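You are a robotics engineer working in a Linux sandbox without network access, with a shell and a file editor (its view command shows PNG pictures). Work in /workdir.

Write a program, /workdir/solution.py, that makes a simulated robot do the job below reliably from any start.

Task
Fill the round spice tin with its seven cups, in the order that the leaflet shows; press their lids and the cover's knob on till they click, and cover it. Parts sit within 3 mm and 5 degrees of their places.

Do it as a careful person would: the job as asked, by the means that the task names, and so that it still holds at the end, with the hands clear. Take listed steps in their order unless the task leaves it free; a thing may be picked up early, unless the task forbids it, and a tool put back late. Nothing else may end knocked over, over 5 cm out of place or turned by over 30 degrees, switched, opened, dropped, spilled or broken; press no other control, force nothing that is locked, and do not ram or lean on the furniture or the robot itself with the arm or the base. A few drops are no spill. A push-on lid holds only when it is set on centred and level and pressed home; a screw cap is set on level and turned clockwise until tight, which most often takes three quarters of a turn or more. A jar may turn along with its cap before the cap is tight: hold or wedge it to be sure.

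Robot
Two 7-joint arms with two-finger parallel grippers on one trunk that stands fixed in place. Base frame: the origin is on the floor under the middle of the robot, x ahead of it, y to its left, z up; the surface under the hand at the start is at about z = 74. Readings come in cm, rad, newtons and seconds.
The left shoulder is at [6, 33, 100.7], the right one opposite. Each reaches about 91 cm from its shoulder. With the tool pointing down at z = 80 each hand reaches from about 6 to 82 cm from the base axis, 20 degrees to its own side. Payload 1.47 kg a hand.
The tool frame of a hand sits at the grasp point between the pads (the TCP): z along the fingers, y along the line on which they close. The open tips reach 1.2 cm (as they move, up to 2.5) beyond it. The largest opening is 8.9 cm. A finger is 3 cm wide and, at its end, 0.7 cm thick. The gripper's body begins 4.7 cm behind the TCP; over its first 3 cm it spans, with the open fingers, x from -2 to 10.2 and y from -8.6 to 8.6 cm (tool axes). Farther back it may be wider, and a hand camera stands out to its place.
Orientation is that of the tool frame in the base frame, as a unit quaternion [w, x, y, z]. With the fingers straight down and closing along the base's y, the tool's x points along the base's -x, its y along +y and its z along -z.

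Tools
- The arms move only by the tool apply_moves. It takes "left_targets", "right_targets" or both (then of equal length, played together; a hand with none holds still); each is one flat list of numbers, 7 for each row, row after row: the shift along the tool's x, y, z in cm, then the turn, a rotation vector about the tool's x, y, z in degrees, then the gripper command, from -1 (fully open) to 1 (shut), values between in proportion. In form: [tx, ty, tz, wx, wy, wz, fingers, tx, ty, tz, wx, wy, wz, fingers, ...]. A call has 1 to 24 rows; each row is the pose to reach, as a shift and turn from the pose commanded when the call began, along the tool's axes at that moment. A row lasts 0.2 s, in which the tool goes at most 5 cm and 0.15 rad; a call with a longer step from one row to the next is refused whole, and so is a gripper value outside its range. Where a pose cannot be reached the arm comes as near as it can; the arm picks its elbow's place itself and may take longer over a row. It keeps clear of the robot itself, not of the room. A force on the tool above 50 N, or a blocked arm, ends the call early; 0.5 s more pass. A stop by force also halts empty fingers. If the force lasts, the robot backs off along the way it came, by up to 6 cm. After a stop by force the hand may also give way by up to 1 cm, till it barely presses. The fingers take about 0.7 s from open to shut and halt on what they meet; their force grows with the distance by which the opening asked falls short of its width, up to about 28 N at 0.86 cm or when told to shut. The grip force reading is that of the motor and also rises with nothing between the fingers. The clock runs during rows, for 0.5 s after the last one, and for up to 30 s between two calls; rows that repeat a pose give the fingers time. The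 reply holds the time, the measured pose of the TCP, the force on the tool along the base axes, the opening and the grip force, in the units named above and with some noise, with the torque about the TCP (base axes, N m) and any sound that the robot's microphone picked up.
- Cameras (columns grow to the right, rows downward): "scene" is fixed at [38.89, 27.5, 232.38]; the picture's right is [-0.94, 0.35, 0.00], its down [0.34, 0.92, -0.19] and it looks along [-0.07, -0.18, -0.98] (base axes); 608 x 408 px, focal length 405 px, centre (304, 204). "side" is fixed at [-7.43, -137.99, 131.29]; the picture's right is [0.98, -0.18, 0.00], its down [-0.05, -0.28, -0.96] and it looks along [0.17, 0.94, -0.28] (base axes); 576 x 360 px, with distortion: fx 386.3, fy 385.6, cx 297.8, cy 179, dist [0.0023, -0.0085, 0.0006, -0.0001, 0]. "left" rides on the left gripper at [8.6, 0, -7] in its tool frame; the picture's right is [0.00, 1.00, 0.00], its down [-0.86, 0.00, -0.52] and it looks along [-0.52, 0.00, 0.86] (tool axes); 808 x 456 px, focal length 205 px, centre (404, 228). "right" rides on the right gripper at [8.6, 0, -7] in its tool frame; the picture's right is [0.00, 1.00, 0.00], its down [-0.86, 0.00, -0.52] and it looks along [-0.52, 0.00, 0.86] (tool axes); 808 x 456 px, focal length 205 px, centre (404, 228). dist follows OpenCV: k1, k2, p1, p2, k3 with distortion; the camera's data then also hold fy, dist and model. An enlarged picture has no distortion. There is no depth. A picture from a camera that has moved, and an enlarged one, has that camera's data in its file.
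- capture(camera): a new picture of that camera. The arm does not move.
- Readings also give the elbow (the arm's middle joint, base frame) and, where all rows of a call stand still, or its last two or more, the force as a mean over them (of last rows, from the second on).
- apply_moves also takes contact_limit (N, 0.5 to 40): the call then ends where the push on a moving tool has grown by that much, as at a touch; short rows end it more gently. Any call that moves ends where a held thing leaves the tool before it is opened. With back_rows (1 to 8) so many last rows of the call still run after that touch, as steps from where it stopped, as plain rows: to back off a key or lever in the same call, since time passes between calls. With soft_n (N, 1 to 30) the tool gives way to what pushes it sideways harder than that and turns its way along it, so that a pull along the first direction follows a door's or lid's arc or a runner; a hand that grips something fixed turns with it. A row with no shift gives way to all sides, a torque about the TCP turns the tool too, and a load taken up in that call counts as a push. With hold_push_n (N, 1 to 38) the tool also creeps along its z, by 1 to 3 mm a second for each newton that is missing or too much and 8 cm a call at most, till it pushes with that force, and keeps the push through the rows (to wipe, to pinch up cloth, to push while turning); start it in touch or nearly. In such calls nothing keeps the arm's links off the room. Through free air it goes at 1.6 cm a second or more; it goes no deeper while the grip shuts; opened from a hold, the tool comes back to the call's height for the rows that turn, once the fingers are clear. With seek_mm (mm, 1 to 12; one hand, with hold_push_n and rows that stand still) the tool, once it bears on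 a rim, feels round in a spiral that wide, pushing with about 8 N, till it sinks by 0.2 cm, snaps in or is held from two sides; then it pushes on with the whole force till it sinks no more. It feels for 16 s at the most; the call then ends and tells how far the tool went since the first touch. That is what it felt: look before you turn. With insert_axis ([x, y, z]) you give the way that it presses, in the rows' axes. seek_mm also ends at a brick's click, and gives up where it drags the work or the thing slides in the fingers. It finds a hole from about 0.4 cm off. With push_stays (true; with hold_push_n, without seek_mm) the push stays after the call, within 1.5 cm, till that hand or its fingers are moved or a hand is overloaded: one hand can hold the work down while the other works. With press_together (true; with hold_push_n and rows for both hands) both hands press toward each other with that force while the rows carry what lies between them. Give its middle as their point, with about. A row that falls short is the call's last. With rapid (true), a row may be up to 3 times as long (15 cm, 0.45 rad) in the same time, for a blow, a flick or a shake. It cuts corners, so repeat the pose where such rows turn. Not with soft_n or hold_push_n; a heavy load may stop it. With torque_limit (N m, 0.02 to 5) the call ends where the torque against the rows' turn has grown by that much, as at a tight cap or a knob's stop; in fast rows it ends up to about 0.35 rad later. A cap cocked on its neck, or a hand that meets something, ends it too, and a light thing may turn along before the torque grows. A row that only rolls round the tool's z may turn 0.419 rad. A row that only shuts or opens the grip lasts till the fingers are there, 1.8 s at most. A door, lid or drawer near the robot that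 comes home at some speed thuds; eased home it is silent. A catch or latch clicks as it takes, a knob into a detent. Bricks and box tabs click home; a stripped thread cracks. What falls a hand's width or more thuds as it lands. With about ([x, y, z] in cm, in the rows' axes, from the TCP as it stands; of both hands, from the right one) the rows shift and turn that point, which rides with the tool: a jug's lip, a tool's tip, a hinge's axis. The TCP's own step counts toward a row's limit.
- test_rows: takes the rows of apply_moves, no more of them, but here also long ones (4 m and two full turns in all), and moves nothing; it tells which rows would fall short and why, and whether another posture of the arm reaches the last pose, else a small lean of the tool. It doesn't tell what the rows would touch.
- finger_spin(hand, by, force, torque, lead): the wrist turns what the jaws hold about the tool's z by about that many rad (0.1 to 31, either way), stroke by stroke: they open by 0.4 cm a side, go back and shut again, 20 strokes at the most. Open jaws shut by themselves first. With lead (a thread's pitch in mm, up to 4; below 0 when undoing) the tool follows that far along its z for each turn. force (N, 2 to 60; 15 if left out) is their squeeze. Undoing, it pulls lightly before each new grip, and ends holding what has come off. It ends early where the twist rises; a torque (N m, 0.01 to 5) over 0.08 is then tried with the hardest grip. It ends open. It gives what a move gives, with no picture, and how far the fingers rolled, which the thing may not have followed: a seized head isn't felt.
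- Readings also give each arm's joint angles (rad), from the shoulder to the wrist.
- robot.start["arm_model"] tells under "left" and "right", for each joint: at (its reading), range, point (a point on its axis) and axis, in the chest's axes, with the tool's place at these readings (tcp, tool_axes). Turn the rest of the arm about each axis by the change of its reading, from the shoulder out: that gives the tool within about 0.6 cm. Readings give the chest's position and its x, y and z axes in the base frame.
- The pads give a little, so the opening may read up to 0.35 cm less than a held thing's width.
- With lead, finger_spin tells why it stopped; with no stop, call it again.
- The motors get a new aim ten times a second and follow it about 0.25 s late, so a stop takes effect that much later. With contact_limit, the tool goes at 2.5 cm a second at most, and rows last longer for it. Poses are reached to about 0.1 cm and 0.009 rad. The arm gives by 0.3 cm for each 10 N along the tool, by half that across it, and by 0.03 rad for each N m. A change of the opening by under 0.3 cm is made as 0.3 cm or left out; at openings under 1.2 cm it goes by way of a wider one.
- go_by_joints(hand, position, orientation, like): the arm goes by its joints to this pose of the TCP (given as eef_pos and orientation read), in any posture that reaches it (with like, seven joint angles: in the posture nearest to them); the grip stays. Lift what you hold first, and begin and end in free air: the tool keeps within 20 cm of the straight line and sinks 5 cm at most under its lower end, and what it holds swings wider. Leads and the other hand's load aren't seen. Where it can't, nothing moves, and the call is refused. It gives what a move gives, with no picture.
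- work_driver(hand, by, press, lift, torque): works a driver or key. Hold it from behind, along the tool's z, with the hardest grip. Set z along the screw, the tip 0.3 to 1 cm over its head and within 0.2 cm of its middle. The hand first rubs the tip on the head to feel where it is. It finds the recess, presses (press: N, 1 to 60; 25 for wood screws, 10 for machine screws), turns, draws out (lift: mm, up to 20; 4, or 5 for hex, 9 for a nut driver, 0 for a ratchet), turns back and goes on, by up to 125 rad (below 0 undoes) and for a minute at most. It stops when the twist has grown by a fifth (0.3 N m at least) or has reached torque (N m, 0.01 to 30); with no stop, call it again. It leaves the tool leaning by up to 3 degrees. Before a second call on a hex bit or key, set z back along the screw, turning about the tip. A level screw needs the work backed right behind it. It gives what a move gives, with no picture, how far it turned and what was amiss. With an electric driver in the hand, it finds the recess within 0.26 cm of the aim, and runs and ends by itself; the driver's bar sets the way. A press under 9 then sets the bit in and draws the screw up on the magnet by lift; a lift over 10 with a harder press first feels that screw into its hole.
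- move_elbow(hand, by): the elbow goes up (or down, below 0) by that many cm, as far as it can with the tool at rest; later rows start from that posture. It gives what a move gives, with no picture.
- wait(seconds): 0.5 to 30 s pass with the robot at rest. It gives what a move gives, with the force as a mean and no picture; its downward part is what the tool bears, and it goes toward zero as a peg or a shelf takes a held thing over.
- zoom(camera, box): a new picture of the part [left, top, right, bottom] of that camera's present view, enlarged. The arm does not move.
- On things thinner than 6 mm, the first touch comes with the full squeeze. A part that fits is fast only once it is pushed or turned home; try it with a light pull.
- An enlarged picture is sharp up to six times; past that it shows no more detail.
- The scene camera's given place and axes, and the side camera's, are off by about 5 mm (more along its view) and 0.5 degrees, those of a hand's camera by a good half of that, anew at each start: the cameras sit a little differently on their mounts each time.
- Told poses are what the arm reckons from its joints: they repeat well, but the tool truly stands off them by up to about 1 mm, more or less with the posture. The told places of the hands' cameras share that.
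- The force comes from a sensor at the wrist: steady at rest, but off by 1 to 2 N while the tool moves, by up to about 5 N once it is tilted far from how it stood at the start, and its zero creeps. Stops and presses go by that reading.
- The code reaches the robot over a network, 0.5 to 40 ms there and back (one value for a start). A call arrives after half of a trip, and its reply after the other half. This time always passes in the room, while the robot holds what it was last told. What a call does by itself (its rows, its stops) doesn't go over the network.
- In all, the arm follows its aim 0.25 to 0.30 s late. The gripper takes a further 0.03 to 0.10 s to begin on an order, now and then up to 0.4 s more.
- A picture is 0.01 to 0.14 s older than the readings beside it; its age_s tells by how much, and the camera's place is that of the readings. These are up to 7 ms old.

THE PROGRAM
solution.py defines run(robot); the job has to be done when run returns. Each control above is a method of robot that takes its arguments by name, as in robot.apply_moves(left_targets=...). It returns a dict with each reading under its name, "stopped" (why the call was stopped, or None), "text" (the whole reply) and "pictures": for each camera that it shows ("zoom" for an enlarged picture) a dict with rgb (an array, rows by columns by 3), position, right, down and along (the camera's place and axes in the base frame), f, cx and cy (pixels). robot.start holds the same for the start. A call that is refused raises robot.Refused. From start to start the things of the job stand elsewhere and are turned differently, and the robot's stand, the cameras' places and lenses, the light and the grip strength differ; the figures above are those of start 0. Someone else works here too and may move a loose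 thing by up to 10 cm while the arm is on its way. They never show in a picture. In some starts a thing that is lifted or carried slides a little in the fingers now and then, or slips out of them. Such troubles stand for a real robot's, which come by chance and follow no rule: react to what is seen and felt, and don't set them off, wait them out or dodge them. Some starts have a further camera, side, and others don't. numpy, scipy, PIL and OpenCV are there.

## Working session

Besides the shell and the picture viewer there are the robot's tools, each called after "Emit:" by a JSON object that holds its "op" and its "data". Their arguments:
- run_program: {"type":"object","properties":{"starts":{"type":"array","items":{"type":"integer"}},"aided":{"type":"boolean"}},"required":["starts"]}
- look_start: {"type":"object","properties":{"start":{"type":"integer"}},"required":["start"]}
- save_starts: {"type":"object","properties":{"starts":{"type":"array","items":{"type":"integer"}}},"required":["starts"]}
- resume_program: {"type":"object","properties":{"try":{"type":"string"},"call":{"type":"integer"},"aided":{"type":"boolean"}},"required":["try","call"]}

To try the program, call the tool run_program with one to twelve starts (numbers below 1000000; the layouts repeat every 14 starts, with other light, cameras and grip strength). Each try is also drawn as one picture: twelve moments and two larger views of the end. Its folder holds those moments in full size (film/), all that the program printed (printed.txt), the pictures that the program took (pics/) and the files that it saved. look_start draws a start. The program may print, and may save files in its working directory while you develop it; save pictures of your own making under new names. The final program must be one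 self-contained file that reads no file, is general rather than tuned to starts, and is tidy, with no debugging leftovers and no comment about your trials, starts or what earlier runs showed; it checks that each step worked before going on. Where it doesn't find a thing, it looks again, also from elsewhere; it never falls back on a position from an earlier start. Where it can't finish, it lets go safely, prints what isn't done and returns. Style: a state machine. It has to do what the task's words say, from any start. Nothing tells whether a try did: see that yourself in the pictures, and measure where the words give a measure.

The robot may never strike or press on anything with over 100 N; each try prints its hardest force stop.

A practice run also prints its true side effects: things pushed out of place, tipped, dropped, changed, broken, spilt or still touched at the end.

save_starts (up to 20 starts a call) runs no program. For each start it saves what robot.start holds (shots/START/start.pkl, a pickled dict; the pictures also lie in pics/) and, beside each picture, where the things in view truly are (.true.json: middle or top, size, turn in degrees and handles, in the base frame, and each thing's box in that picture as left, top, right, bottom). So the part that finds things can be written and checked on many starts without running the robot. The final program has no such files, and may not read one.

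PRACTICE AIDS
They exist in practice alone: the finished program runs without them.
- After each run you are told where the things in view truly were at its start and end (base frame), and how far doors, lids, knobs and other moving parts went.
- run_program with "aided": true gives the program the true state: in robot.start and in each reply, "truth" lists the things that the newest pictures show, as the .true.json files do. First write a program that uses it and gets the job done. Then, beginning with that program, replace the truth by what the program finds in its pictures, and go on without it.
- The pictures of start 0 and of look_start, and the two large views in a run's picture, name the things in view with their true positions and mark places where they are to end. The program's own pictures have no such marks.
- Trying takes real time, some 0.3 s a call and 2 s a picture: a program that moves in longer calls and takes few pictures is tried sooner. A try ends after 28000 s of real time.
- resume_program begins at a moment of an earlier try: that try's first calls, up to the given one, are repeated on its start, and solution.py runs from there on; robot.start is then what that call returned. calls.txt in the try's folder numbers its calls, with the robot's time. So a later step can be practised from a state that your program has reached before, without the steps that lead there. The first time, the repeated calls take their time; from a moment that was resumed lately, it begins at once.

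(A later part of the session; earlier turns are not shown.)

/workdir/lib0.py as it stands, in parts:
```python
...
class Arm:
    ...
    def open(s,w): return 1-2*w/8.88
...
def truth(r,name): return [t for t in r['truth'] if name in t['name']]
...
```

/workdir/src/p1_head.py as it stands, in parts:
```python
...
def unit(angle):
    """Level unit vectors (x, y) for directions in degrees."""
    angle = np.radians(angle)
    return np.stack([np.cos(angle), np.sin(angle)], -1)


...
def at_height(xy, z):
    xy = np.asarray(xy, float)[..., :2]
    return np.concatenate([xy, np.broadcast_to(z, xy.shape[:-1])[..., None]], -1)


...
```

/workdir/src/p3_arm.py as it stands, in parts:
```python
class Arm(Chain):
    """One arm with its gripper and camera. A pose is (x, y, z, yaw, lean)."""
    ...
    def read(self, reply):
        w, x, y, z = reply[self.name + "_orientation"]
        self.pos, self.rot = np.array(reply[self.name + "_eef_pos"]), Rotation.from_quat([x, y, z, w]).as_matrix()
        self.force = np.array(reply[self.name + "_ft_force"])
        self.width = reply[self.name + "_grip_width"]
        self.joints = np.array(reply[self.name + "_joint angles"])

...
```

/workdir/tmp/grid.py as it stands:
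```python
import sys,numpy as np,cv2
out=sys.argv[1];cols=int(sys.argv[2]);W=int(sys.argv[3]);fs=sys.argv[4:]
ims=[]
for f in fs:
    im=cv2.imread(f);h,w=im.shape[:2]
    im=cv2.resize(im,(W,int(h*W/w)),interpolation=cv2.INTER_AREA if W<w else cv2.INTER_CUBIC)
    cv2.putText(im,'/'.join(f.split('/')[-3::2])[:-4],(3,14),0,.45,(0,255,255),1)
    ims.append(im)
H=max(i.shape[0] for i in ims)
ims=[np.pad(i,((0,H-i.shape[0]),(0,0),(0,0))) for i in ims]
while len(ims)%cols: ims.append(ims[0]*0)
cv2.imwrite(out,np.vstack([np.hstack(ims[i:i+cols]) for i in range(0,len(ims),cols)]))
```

View /workdir/tmp/a.png

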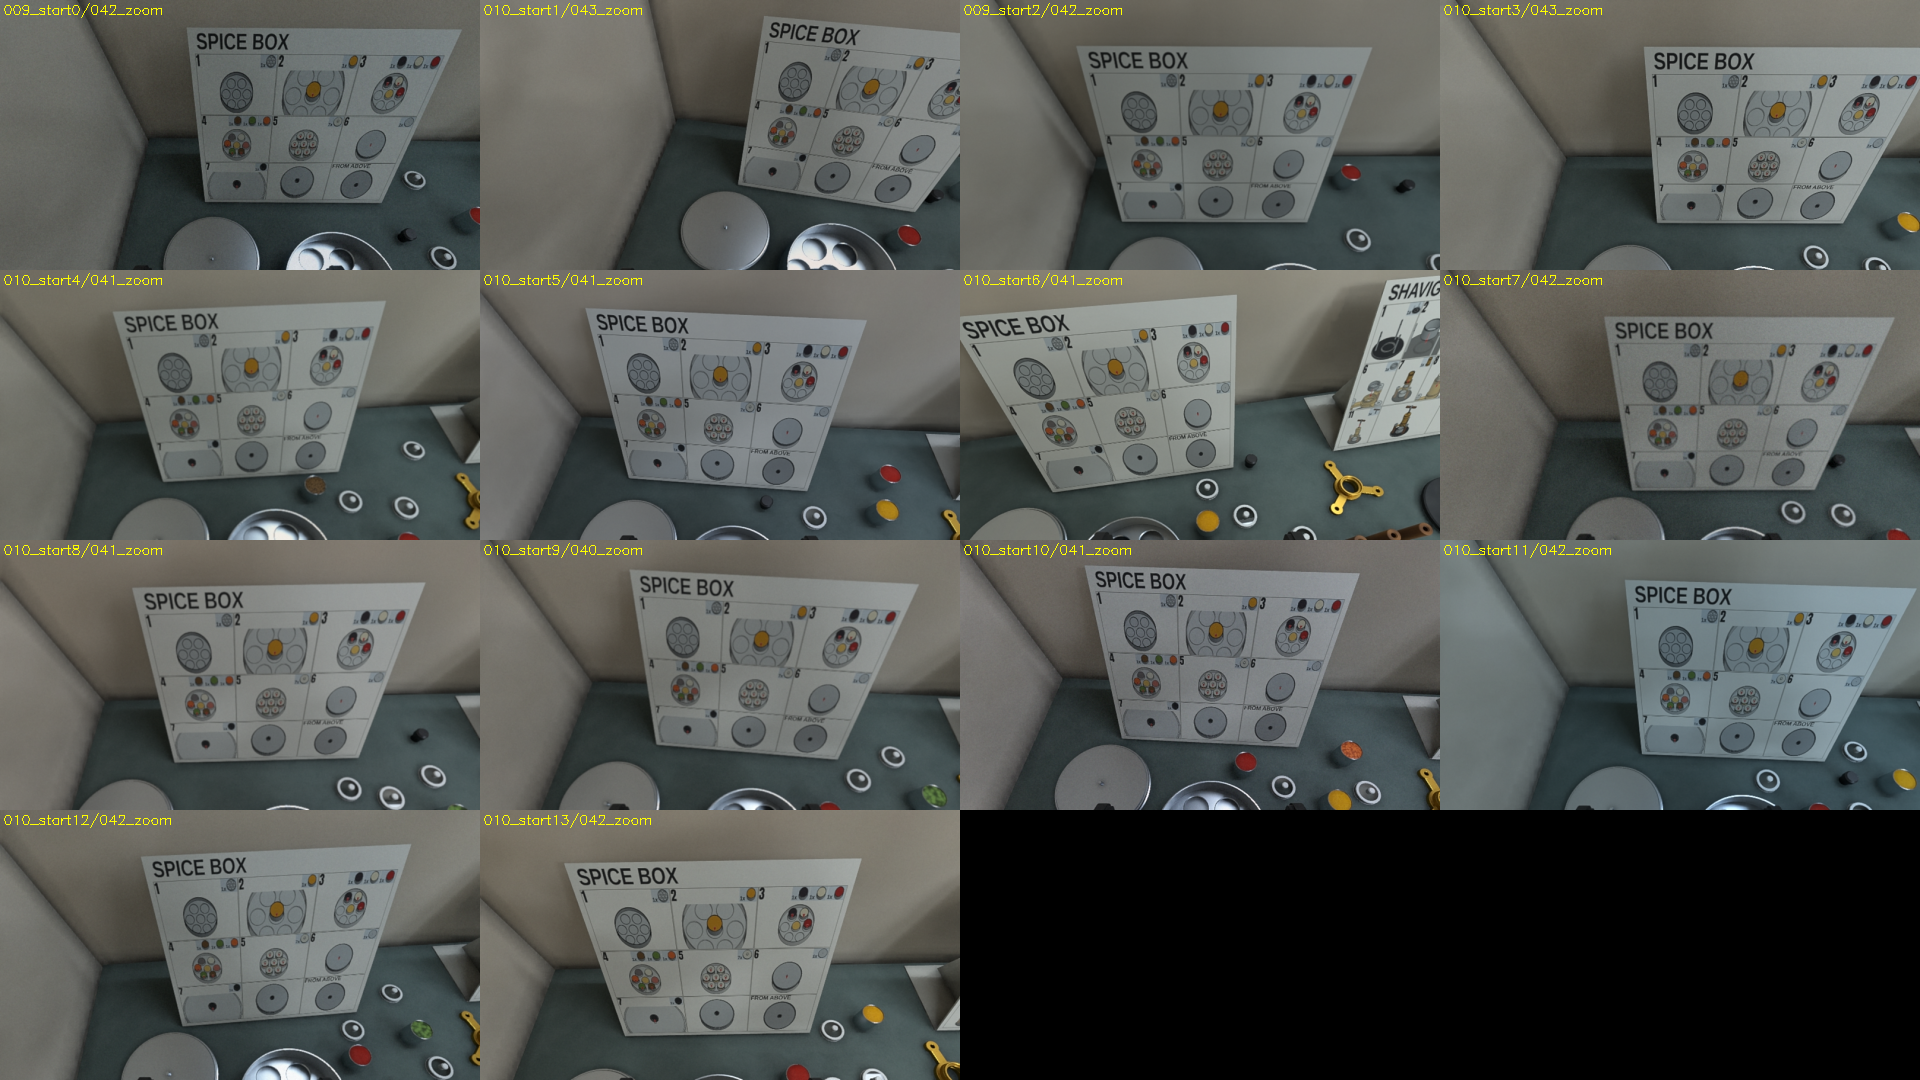

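View /workdir/tmp/b.png

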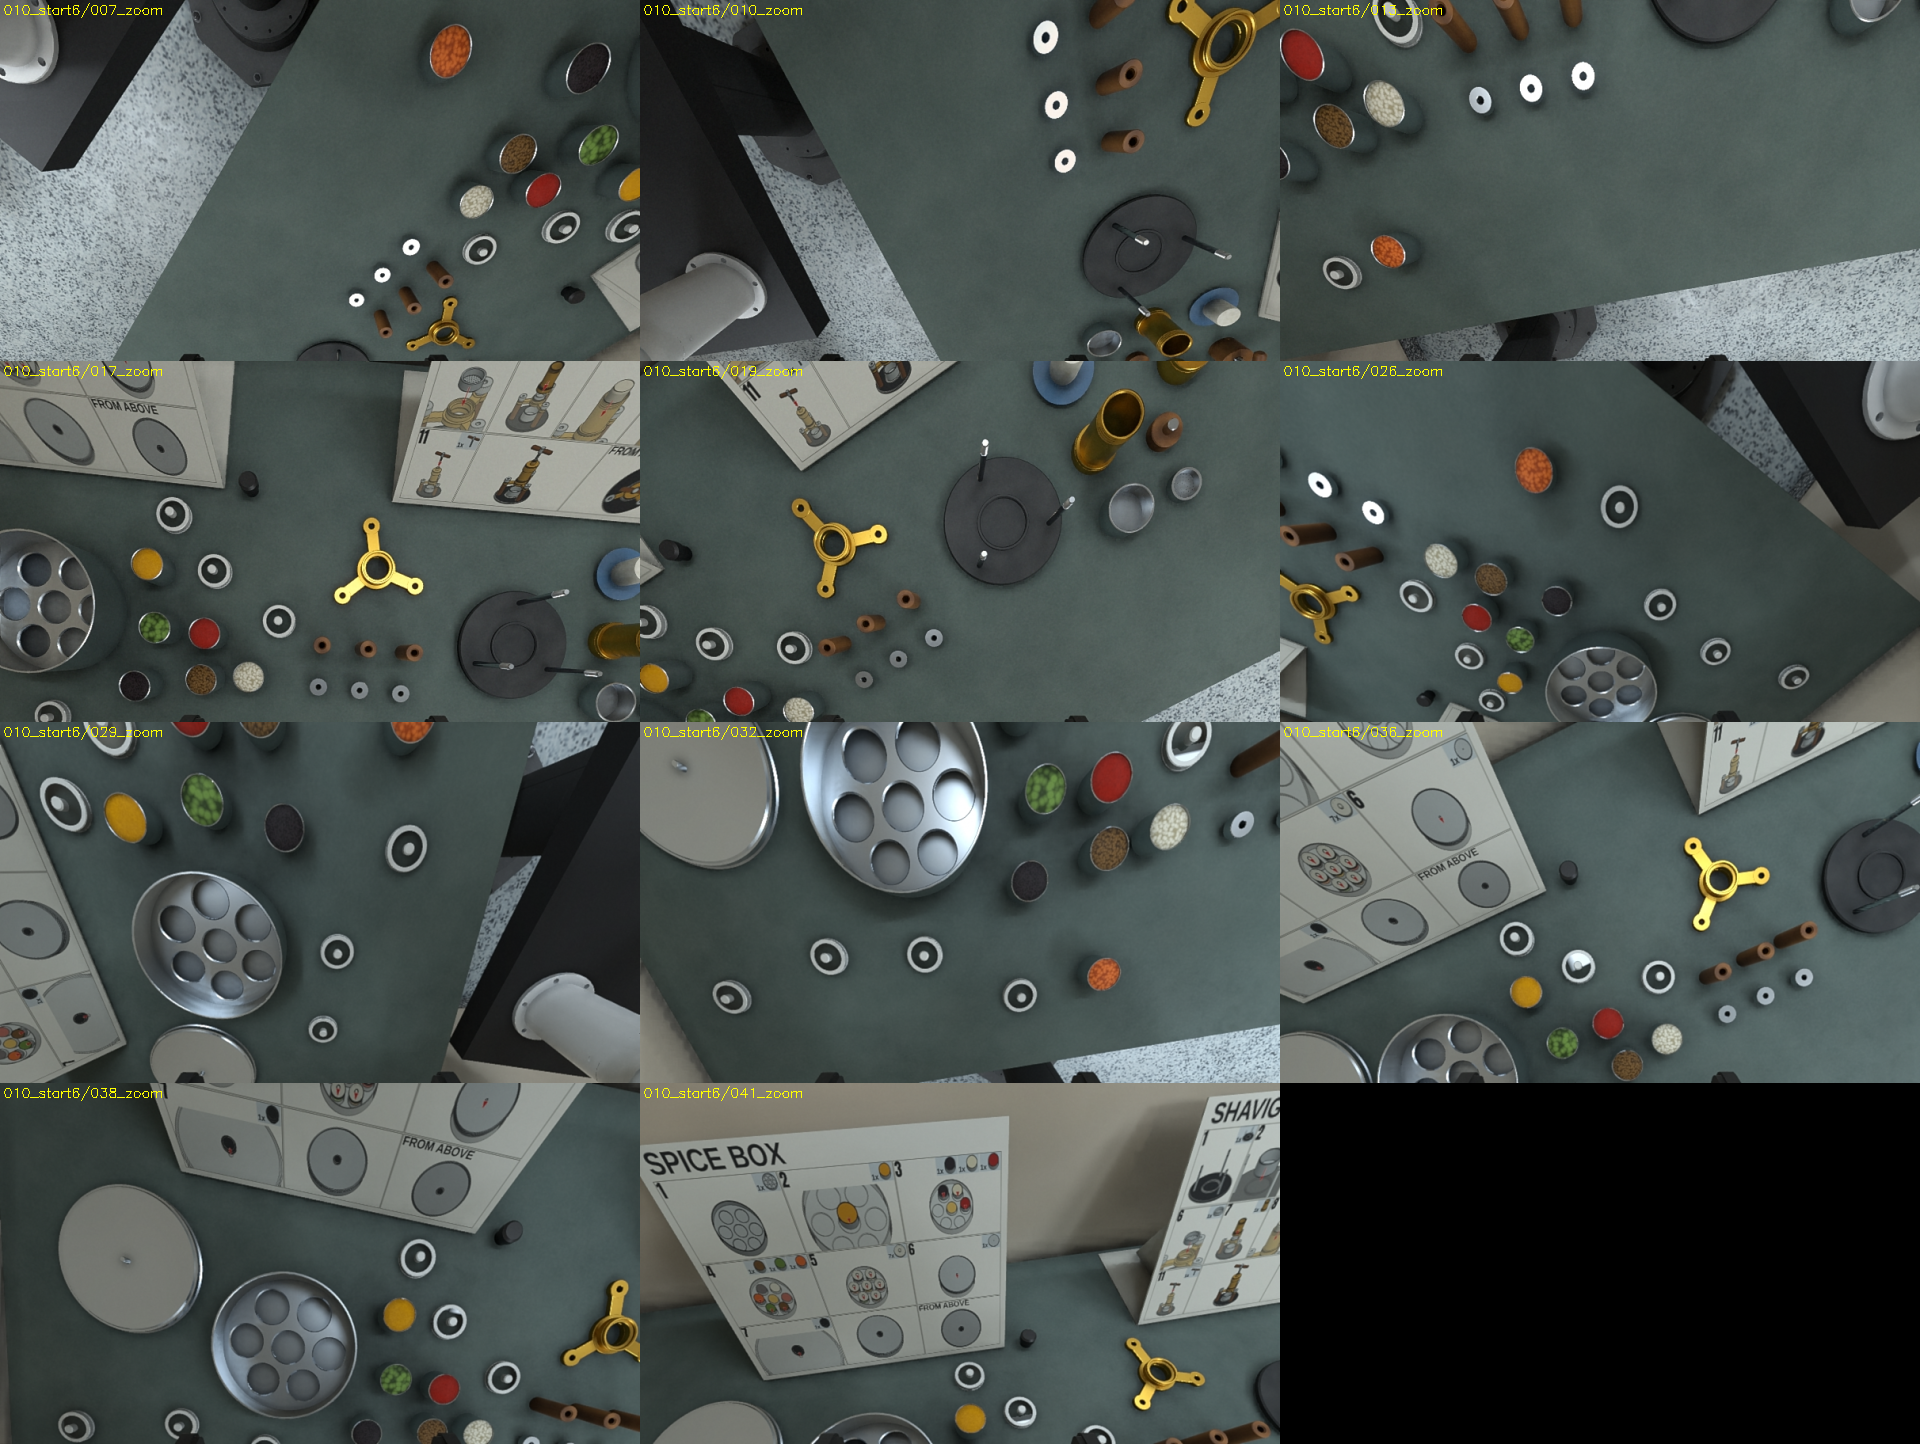

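```bash
cd /workdir; cat > src/p4_view.py <<'EOF'

# ---------------------------------------------------------------------------------------------
# Pictures

def circle(centre, radius, count=72):
    """Points on level circles round a centre (x, y, z); the last two axes are (angle, xyz)."""
    spokes = at_height(unit(np.arange(count) * 360 / count), 0.0)
    return np.asarray(centre)[..., None, :] + np.asarray(radius)[..., None, None] * spokes


class View:
    """A hand camera's picture. Its place takes in what is known of the error of the camera's mount."""

    def __init__(self, picture, arm):
        self.arm = arm
        self.told_place = np.array(picture["position"])
        self.told_axes = np.array([picture["right"], picture["down"], picture["along"]]).T
        self.focal, self.centre = picture["f"], np.array([picture["cx"], picture["cy"]]) - 0.5
        self.colour = np.log(cv2.GaussianBlur(np.float32(picture["rgb"]), (0, 0), 0.7) + 8)
        self.size = np.array(self.colour.shape[1::-1])

    def frame(self):
        error = self.arm.mount_error
        return self.told_place + self.told_axes @ error[:3], self.told_axes @ cv2.Rodrigues(error[3:])[0]

    def project(self, points):
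        place, axes = self.frame()
        local = (points - place) @ axes
        return self.centre + self.focal * local[..., :2] / np.maximum(local[..., 2:], 0.01)

    def cast(self, pixels, z):
        """Where the rays of these pixels meet the level z."""
        place, axes = self.frame()
        rays = at_height((pixels - self.centre) / self.focal, 1.0) @ axes.T
        return place + rays * ((z - place[2]) / np.minimum(rays[..., 2], -0.01))[..., None]

    def shows(self, points, margin=3):
        pixels = self.project(points)
        return ((pixels > margin) & (pixels < self.size - margin)).all(-1)

    def sample(self, points, image=None):
        """The picture's values at a two-dimensional array of points."""
        pixels = np.clip(self.project(points), -10, 2000).astype(np.float32)
        image = self.colour if image is None else image
        return cv2.remap(image, pixels, None, cv2.INTER_LINEAR, borderMode=cv2.BORDER_REPLICATE)

    def roundness(self, grid, radius, cell):
        """For each point of a level grid, how well the edges round it follow a circle: 0 to 1."""
        colour = self.sample(grid)
        dx, dy = (cv2.Sobel(colour, cv2.CV_32F, *order, scale=1 / 8) for order in ((0, 1), (1, 0)))
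        xx, yy, xy = (cv2.GaussianBlur(t.mean(2), (0, 0), 0.8) for t in (dx * dx, dy * dy, dx * dy))
        weight = np.float32(self.shows(grid)) / (xx + yy + 0.025 ** 2)
        span = np.arange(-int(radius / cell) - 3, int(radius / cell) + 4)
        spoke = span[:, None] + 1j * span
        ring = np.exp(-0.5 * ((abs(spoke) - radius / cell) / 0.8) ** 2)
        kernel = ring / ring.sum() * np.exp(2j * np.angle(spoke))
        return (cv2.filter2D((xx - yy) * weight, -1, np.float32(kernel.real))
                + cv2.filter2D(2 * xy * weight, -1, np.float32(kernel.imag)))

EOF
cat > tmp/common.py <<'EOF'
import pickle,glob,time,sys,os
import numpy as np
np.set_printoptions(precision=2,suppress=True,linewidth=190)
for f in sorted(glob.glob('/workdir/src/p*.py')): exec(compile(open(f).read(),f,'exec'))
TRUTH=pickle.load(open('/workdir/data/truth.pkl','rb'))
class FakeRobot:
    def __init__(s,st): s.start=pickle.load(open(f'/workdir/shots/{st}/start.pkl','rb'))
def load(st,name='survey'):
    rb=FakeRobot(st%14);arms={n:Arm(rb,n) for n in ('left','right')}
    pics=pickle.load(open(f'/workdir/data/{name}{st}.pkl','rb'))
    views=[View(p,arms[p['arm']]) for p in pics]
    for v,p in zip(views,pics): v.rgb=p['rgb']
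    return arms,views
EOF
cat > tmp/d1.py <<'EOF'
exec(open('tmp/common.py').read())
K={'cup':(2.25,3.95,.15),'lid':(2.45,.9,.15),'knob':(1.4,2.6,.15),'cover':(9.85,1.2,.25),'tin':(9.6,6.55,.25)}
for st in map(int,sys.argv[1:]):
    arms,views=load(st);views=views[:10]
    print('start',st)
    for k,(r,z,cell) in K.items():
        t=time.time()
        X,Y=np.meshgrid(np.arange(22,102,cell),np.arange(-55,75,cell),indexing='ij');G=np.stack([X,Y,X*0+74+z],-1)
        S=np.array([cv2.dilate(v.roundness(G,r,cell),cv2.getStructuringElement(2,(7,7) if cell<.2 else (5,5))) for v in views])
        M=cv2.GaussianBlur(np.sort(S,0)[-3:].mean(0),(0,0),1.5)
        pk=np.argwhere((M==cv2.dilate(M,np.ones((15,15))))&(M>.2));pk=pk[np.argsort(-M[tuple(pk.T)])][:{'cup':17,'lid':17,'knob':7}.get(k,4)]
        out=[]
        for i,j in pk:
            p=G[i,j,:2];d=[(np.hypot(*(p-c[:2])),n) for n,c in TRUTH[st]];d,n=min(d)
            out.append(f"{M[i,j]:.2f}:"+((n.split()[0][:4] if 'cover' not in n else n.split()[-1])+f"({d:.1f})" if d<2.5 else f"[{p[0]:.0f},{p[1]:.0f}]"))
        print(k,round(time.time()-t,1),' '.join(out))
EOF
python tmp/d1.py 0 6 7
```

```text
start 0
cup 1.5 0.95:turm(0.1) 0.94:urad(0.3) 0.94:wind(0.8) 0.93:wind(0.5) 0.93:wind(1.1) 0.92:wind(0.6) 0.92:wind(0.7) 0.92:wind(0.4) 0.92:chil(0.1) 0.92:must(0.0) 0.89:maso(0.1) 0.87:cumi(0.1) 0.86:[65,1] 0.85:card(0.2) 0.83:[74,-45] 0.79:[65,7] 0.77:[59,4]
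lid 1.5 0.98:wind(0.2) 0.98:wind(0.0) 0.98:wind(0.2) 0.98:wind(0.2) 0.98:wind(0.2) 0.97:wind(0.1) 0.97:wind(0.3) 0.94:turm(0.9) 0.93:urad(0.4) 0.91:[65,3] 0.90:[60,6] 0.88:[71,6] 0.88:[65,9] 0.87:maso(1.5) 0.84:[65,-4] 0.84:card(1.1) 0.82:[75,-47]
knob 1.5 0.96:[55,-45] 0.96:[55,-38] 0.95:[55,-51] 0.83:knob(0.2) 0.82:wind(0.5) 0.81:wind(0.5) 0.81:wind(0.4)
cover 0.6 0.96:cover(0.1) 0.79:[65,3] 0.31:[94,12] 0.30:[94,-53]
tin 0.6 0.95:[65,2] 0.53:cover(1.6) 0.31:[92,-6] 0.29:[92,20]
start 6
cup 1.3 0.95:urad(0.3) 0.94:turm(0.3) 0.94:chil(0.4) 0.91:must(0.3) 0.90:maso(0.3) 0.88:cumi(0.3) 0.88:wind(0.9) 0.88:wind(2.1) 0.87:wind(0.6) 0.85:[66,35] 0.84:wind(1.4) 0.84:card(0.2) 0.83:[61,37] 0.80:[56,33] 0.78:[79,-14] 0.77:[62,31] 0.76:[57,27]
lid 1.3 0.98:wind(0.3) 0.98:wind(0.4) 0.97:wind(0.2) 0.97:wind(0.1) 0.96:wind(0.4) 0.94:wind(0.4) 0.94:wind(0.1) 0.91:[67,36] 0.90:[61,38] 0.90:[56,34] 0.89:must(0.8) 0.88:[62,32] 0.87:[81,-14] 0.86:[68,30] 0.84:chil(2.0) 0.84:card(1.5) 0.84:turm(1.3)
knob 1.5 0.96:[60,-11] 0.96:[61,-17] 0.96:[63,-23] 0.82:wind(0.8) 0.81:wind(1.1) 0.80:wind(0.5) 0.79:knob(0.3)
cover 0.6 0.76:[62,32] 0.65:cover(0.1) 0.44:[75,-40] 0.40:[102,-21]
tin 0.6 0.86:[62,32] 0.46:[65,53] 0.29:[73,-35] 0.27:[92,21]
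start 7
cup 1.5 0.94:turm(0.2) 0.93:chil(0.3) 0.91:wind(0.7) 0.90:wind(1.6) 0.90:wind(1.5) 0.89:must(0.1) 0.89:maso(0.3) 0.89:wind(0.7) 0.88:wind(0.5) 0.86:wind(0.8) 0.85:wind(2.5) 0.85:cumi(0.3) 0.83:card(0.2) 0.81:[69,-38] 0.78:[64,13] 0.78:[60,16] 0.77:[54,13]
lid 1.6 0.98:wind(0.3) 0.98:wind(0.4) 0.97:wind(0.2) 0.97:wind(0.4) 0.97:wind(0.1) 0.95:wind(0.1) 0.94:wind(0.2) 0.90:[55,13] 0.90:[60,10] 0.89:[65,13] 0.89:[60,16] 0.89:maso(1.0) 0.87:must(0.7) 0.86:[65,7] 0.86:card(1.0) 0.85:cumi(0.7) 0.84:[70,-39]
knob 1.5 0.92:[50,-31] 0.92:[50,-37] 0.91:[50,-44] 0.83:wind(0.8) 0.82:wind(0.7) 0.81:wind(0.4) 0.81:wind(0.7)
cover 0.6 0.90:cover(0.1) 0.70:[60,10] 0.30:[89,23] 0.28:[89,-3]
tin 0.6 0.82:[60,10] 0.48:cover(2.2) 0.32:[88,-2] 0.29:[88,-6]
```

```bash
cd /workdir; cat > tmp/d2.py <<'EOF'
exec(open('tmp/common.py').read())
from collections import defaultdict
D=defaultdict(list)
X,Y=np.meshgrid(np.arange(32,80,.5),np.arange(-40,40,.5),indexing='ij');G=np.stack([X,Y,X*0+74],-1)
M=np.array([[1/3,1/3,1/3],[1,-1,0],[0,-1,1]])
for st in range(14):
    arms,views=load(st)
    line=[]
    for v in views[:10]:
        tab=np.median(v.sample(G)[v.shows(G)],0);line.append(tab)
        for n,c in TRUTH[st]:
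            if 'cup' in n and 'lid' not in n: P=circle([c[0],c[1],77.8],np.array([.3,.8,1.3]),16);key=n
            elif 'knob' in n: P=circle([c[0],c[1],76.3],np.array([.2,.5]),16);key=n
            elif 'lid' in n: P=circle([c[0],c[1],74.9],np.array([1.2,1.4]),16);key='window'
            else: P=circle([c[0],c[1],75.3],np.array([3,6,8]),16);key='cover'
            if v.shows(P).all():
                D[key].append(M@(np.median(v.sample(P).reshape(-1,3),0)-tab))
                if key=='window': D['ring'].append(M@(np.median(v.sample(circle([c[0],c[1],74.9],np.arange(1.5,3,.1),16)).max(0),0)-tab))
    line=np.array(line);print(st,np.exp(line[:5].mean(0)).round()-8,np.exp(line[5:].mean(0)).round()-8,(line@M.T)[:5].std(0),(line@M.T)[5:].std(0))
for k,a in D.items():
    a=np.array(a);print(k.ljust(18),len(a),*[np.percentile(a[:,i],[2,15,50,85,98]) for i in range(3)])
EOF
python tmp/d2.py
```

```text
0 [59. 69. 68.] [53. 64. 65.] [0.05 0.01 0.01] [0.1  0.01 0.02]
1 [59. 77. 79.] [53. 62. 61.] [0.04 0.   0.01] [0.06 0.   0.01]
2 [61. 76. 79.] [54. 65. 65.] [0.07 0.   0.  ] [0.1  0.   0.01]
3 [61. 73. 73.] [57. 68. 68.] [0.03 0.01 0.  ] [0.08 0.01 0.01]
4 [52. 64. 66.] [59. 71. 70.] [0.03 0.01 0.  ] [0.09 0.01 0.01]
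5 [72. 83. 82.] [61. 73. 76.] [0.02 0.   0.  ] [0.07 0.   0.01]
6 [69. 79. 75.] [68. 79. 77.] [0.06 0.01 0.01] [0.09 0.01 0.  ]
7 [67. 82. 84.] [58. 68. 69.] [0.08 0.   0.  ] [0.12 0.   0.01]
8 [63. 75. 77.] [63. 73. 72.] [0.07 0.   0.  ] [0.07 0.   0.01]
9 [64. 80. 82.] [59. 68. 68.] [0.05 0.01 0.  ] [0.07 0.01 0.01]
10 [72. 89. 91.] [58. 67. 70.] [0.03 0.01 0.  ] [0.09 0.01 0.  ]
11 [62. 75. 76.] [52. 68. 73.] [0.06 0.01 0.  ] [0.07 0.01 0.01]
12 [60. 70. 69.] [58. 69. 70.] [0.06 0.01 0.  ] [0.1  0.01 0.01]
13 [68. 81. 83.] [64. 74. 73.] [0.04 0.01 0.  ] [0.06 0.01 0.  ]
turmeric cup       67 [-0.01  0.05  0.14  0.2   0.25] [0.41 0.42 0.43 0.46 0.46] [-1.49 -1.46 -1.44 -1.42 -1.4 ]
urad dal cup       61 [0.57 0.67 0.73 0.81 0.88] [0.12 0.13 0.14 0.15 0.15] [-0.09 -0.08 -0.07 -0.06 -0.05]
mustard seed cup   60 [-0.85 -0.76 -0.59 -0.49 -0.34] [0.14 0.16 0.19 0.22 0.23] [0.06 0.07 0.08 0.09 0.1 ]
masoor dal cup     69 [-0.04  0.1   0.17  0.24  0.31] [0.73 0.75 0.77 0.8  0.82] [-0.67 -0.6  -0.54 -0.5  -0.48]
cardamom cup       80 [-0.17 -0.06  0.06  0.13  0.19] [-0.15 -0.13 -0.12 -0.11 -0.1 ] [-0.64 -0.61 -0.56 -0.51 -0.49]
cumin cup          63 [-0.29 -0.26 -0.12 -0.05  0.03] [0.35 0.36 0.38 0.4  0.42] [-0.47 -0.44 -0.37 -0.32 -0.3 ]
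window             473 [-0.62 -0.53 -0.43 -0.1   0.93] [-0.02 -0.    0.03  0.07  0.1 ] [-0.05 -0.03 -0.    0.01  0.04]
ring               473 [0.6  0.73 0.85 0.93 1.05] [0.08 0.09 0.11 0.12 0.13] [-0.01  0.01  0.02  0.03  0.04]
black cover knob   70 [-0.67 -0.58 -0.39  0.07  0.28] [0.07 0.09 0.1  0.12 0.13] [0.03 0.04 0.06 0.07 0.08]
chilli powder cup  84 [-0.36 -0.31 -0.26 -0.21 -0.13] [1.24 1.26 1.27 1.28 1.3 ] [-0.13 -0.13 -0.12 -0.11 -0.1 ]
cover              38 [0.32 0.35 0.45 0.54 0.61] [0.08 0.11 0.13 0.14 0.14] [-0.04 -0.03 -0.02 -0.01  0.03]
```

```bash
cd /workdir; ls runs/005_start0/pics/*zoom.png runs/006_start0/pics/*zoom.png runs/003_start0/pics/*zoom.png | wc -l;  python tmp/grid.py tmp/a.png 3 660 $(ls runs/005_start0/pics/*zoom.png runs/006_start0/pics/*zoom.png | head -12)
```

```text
33
```

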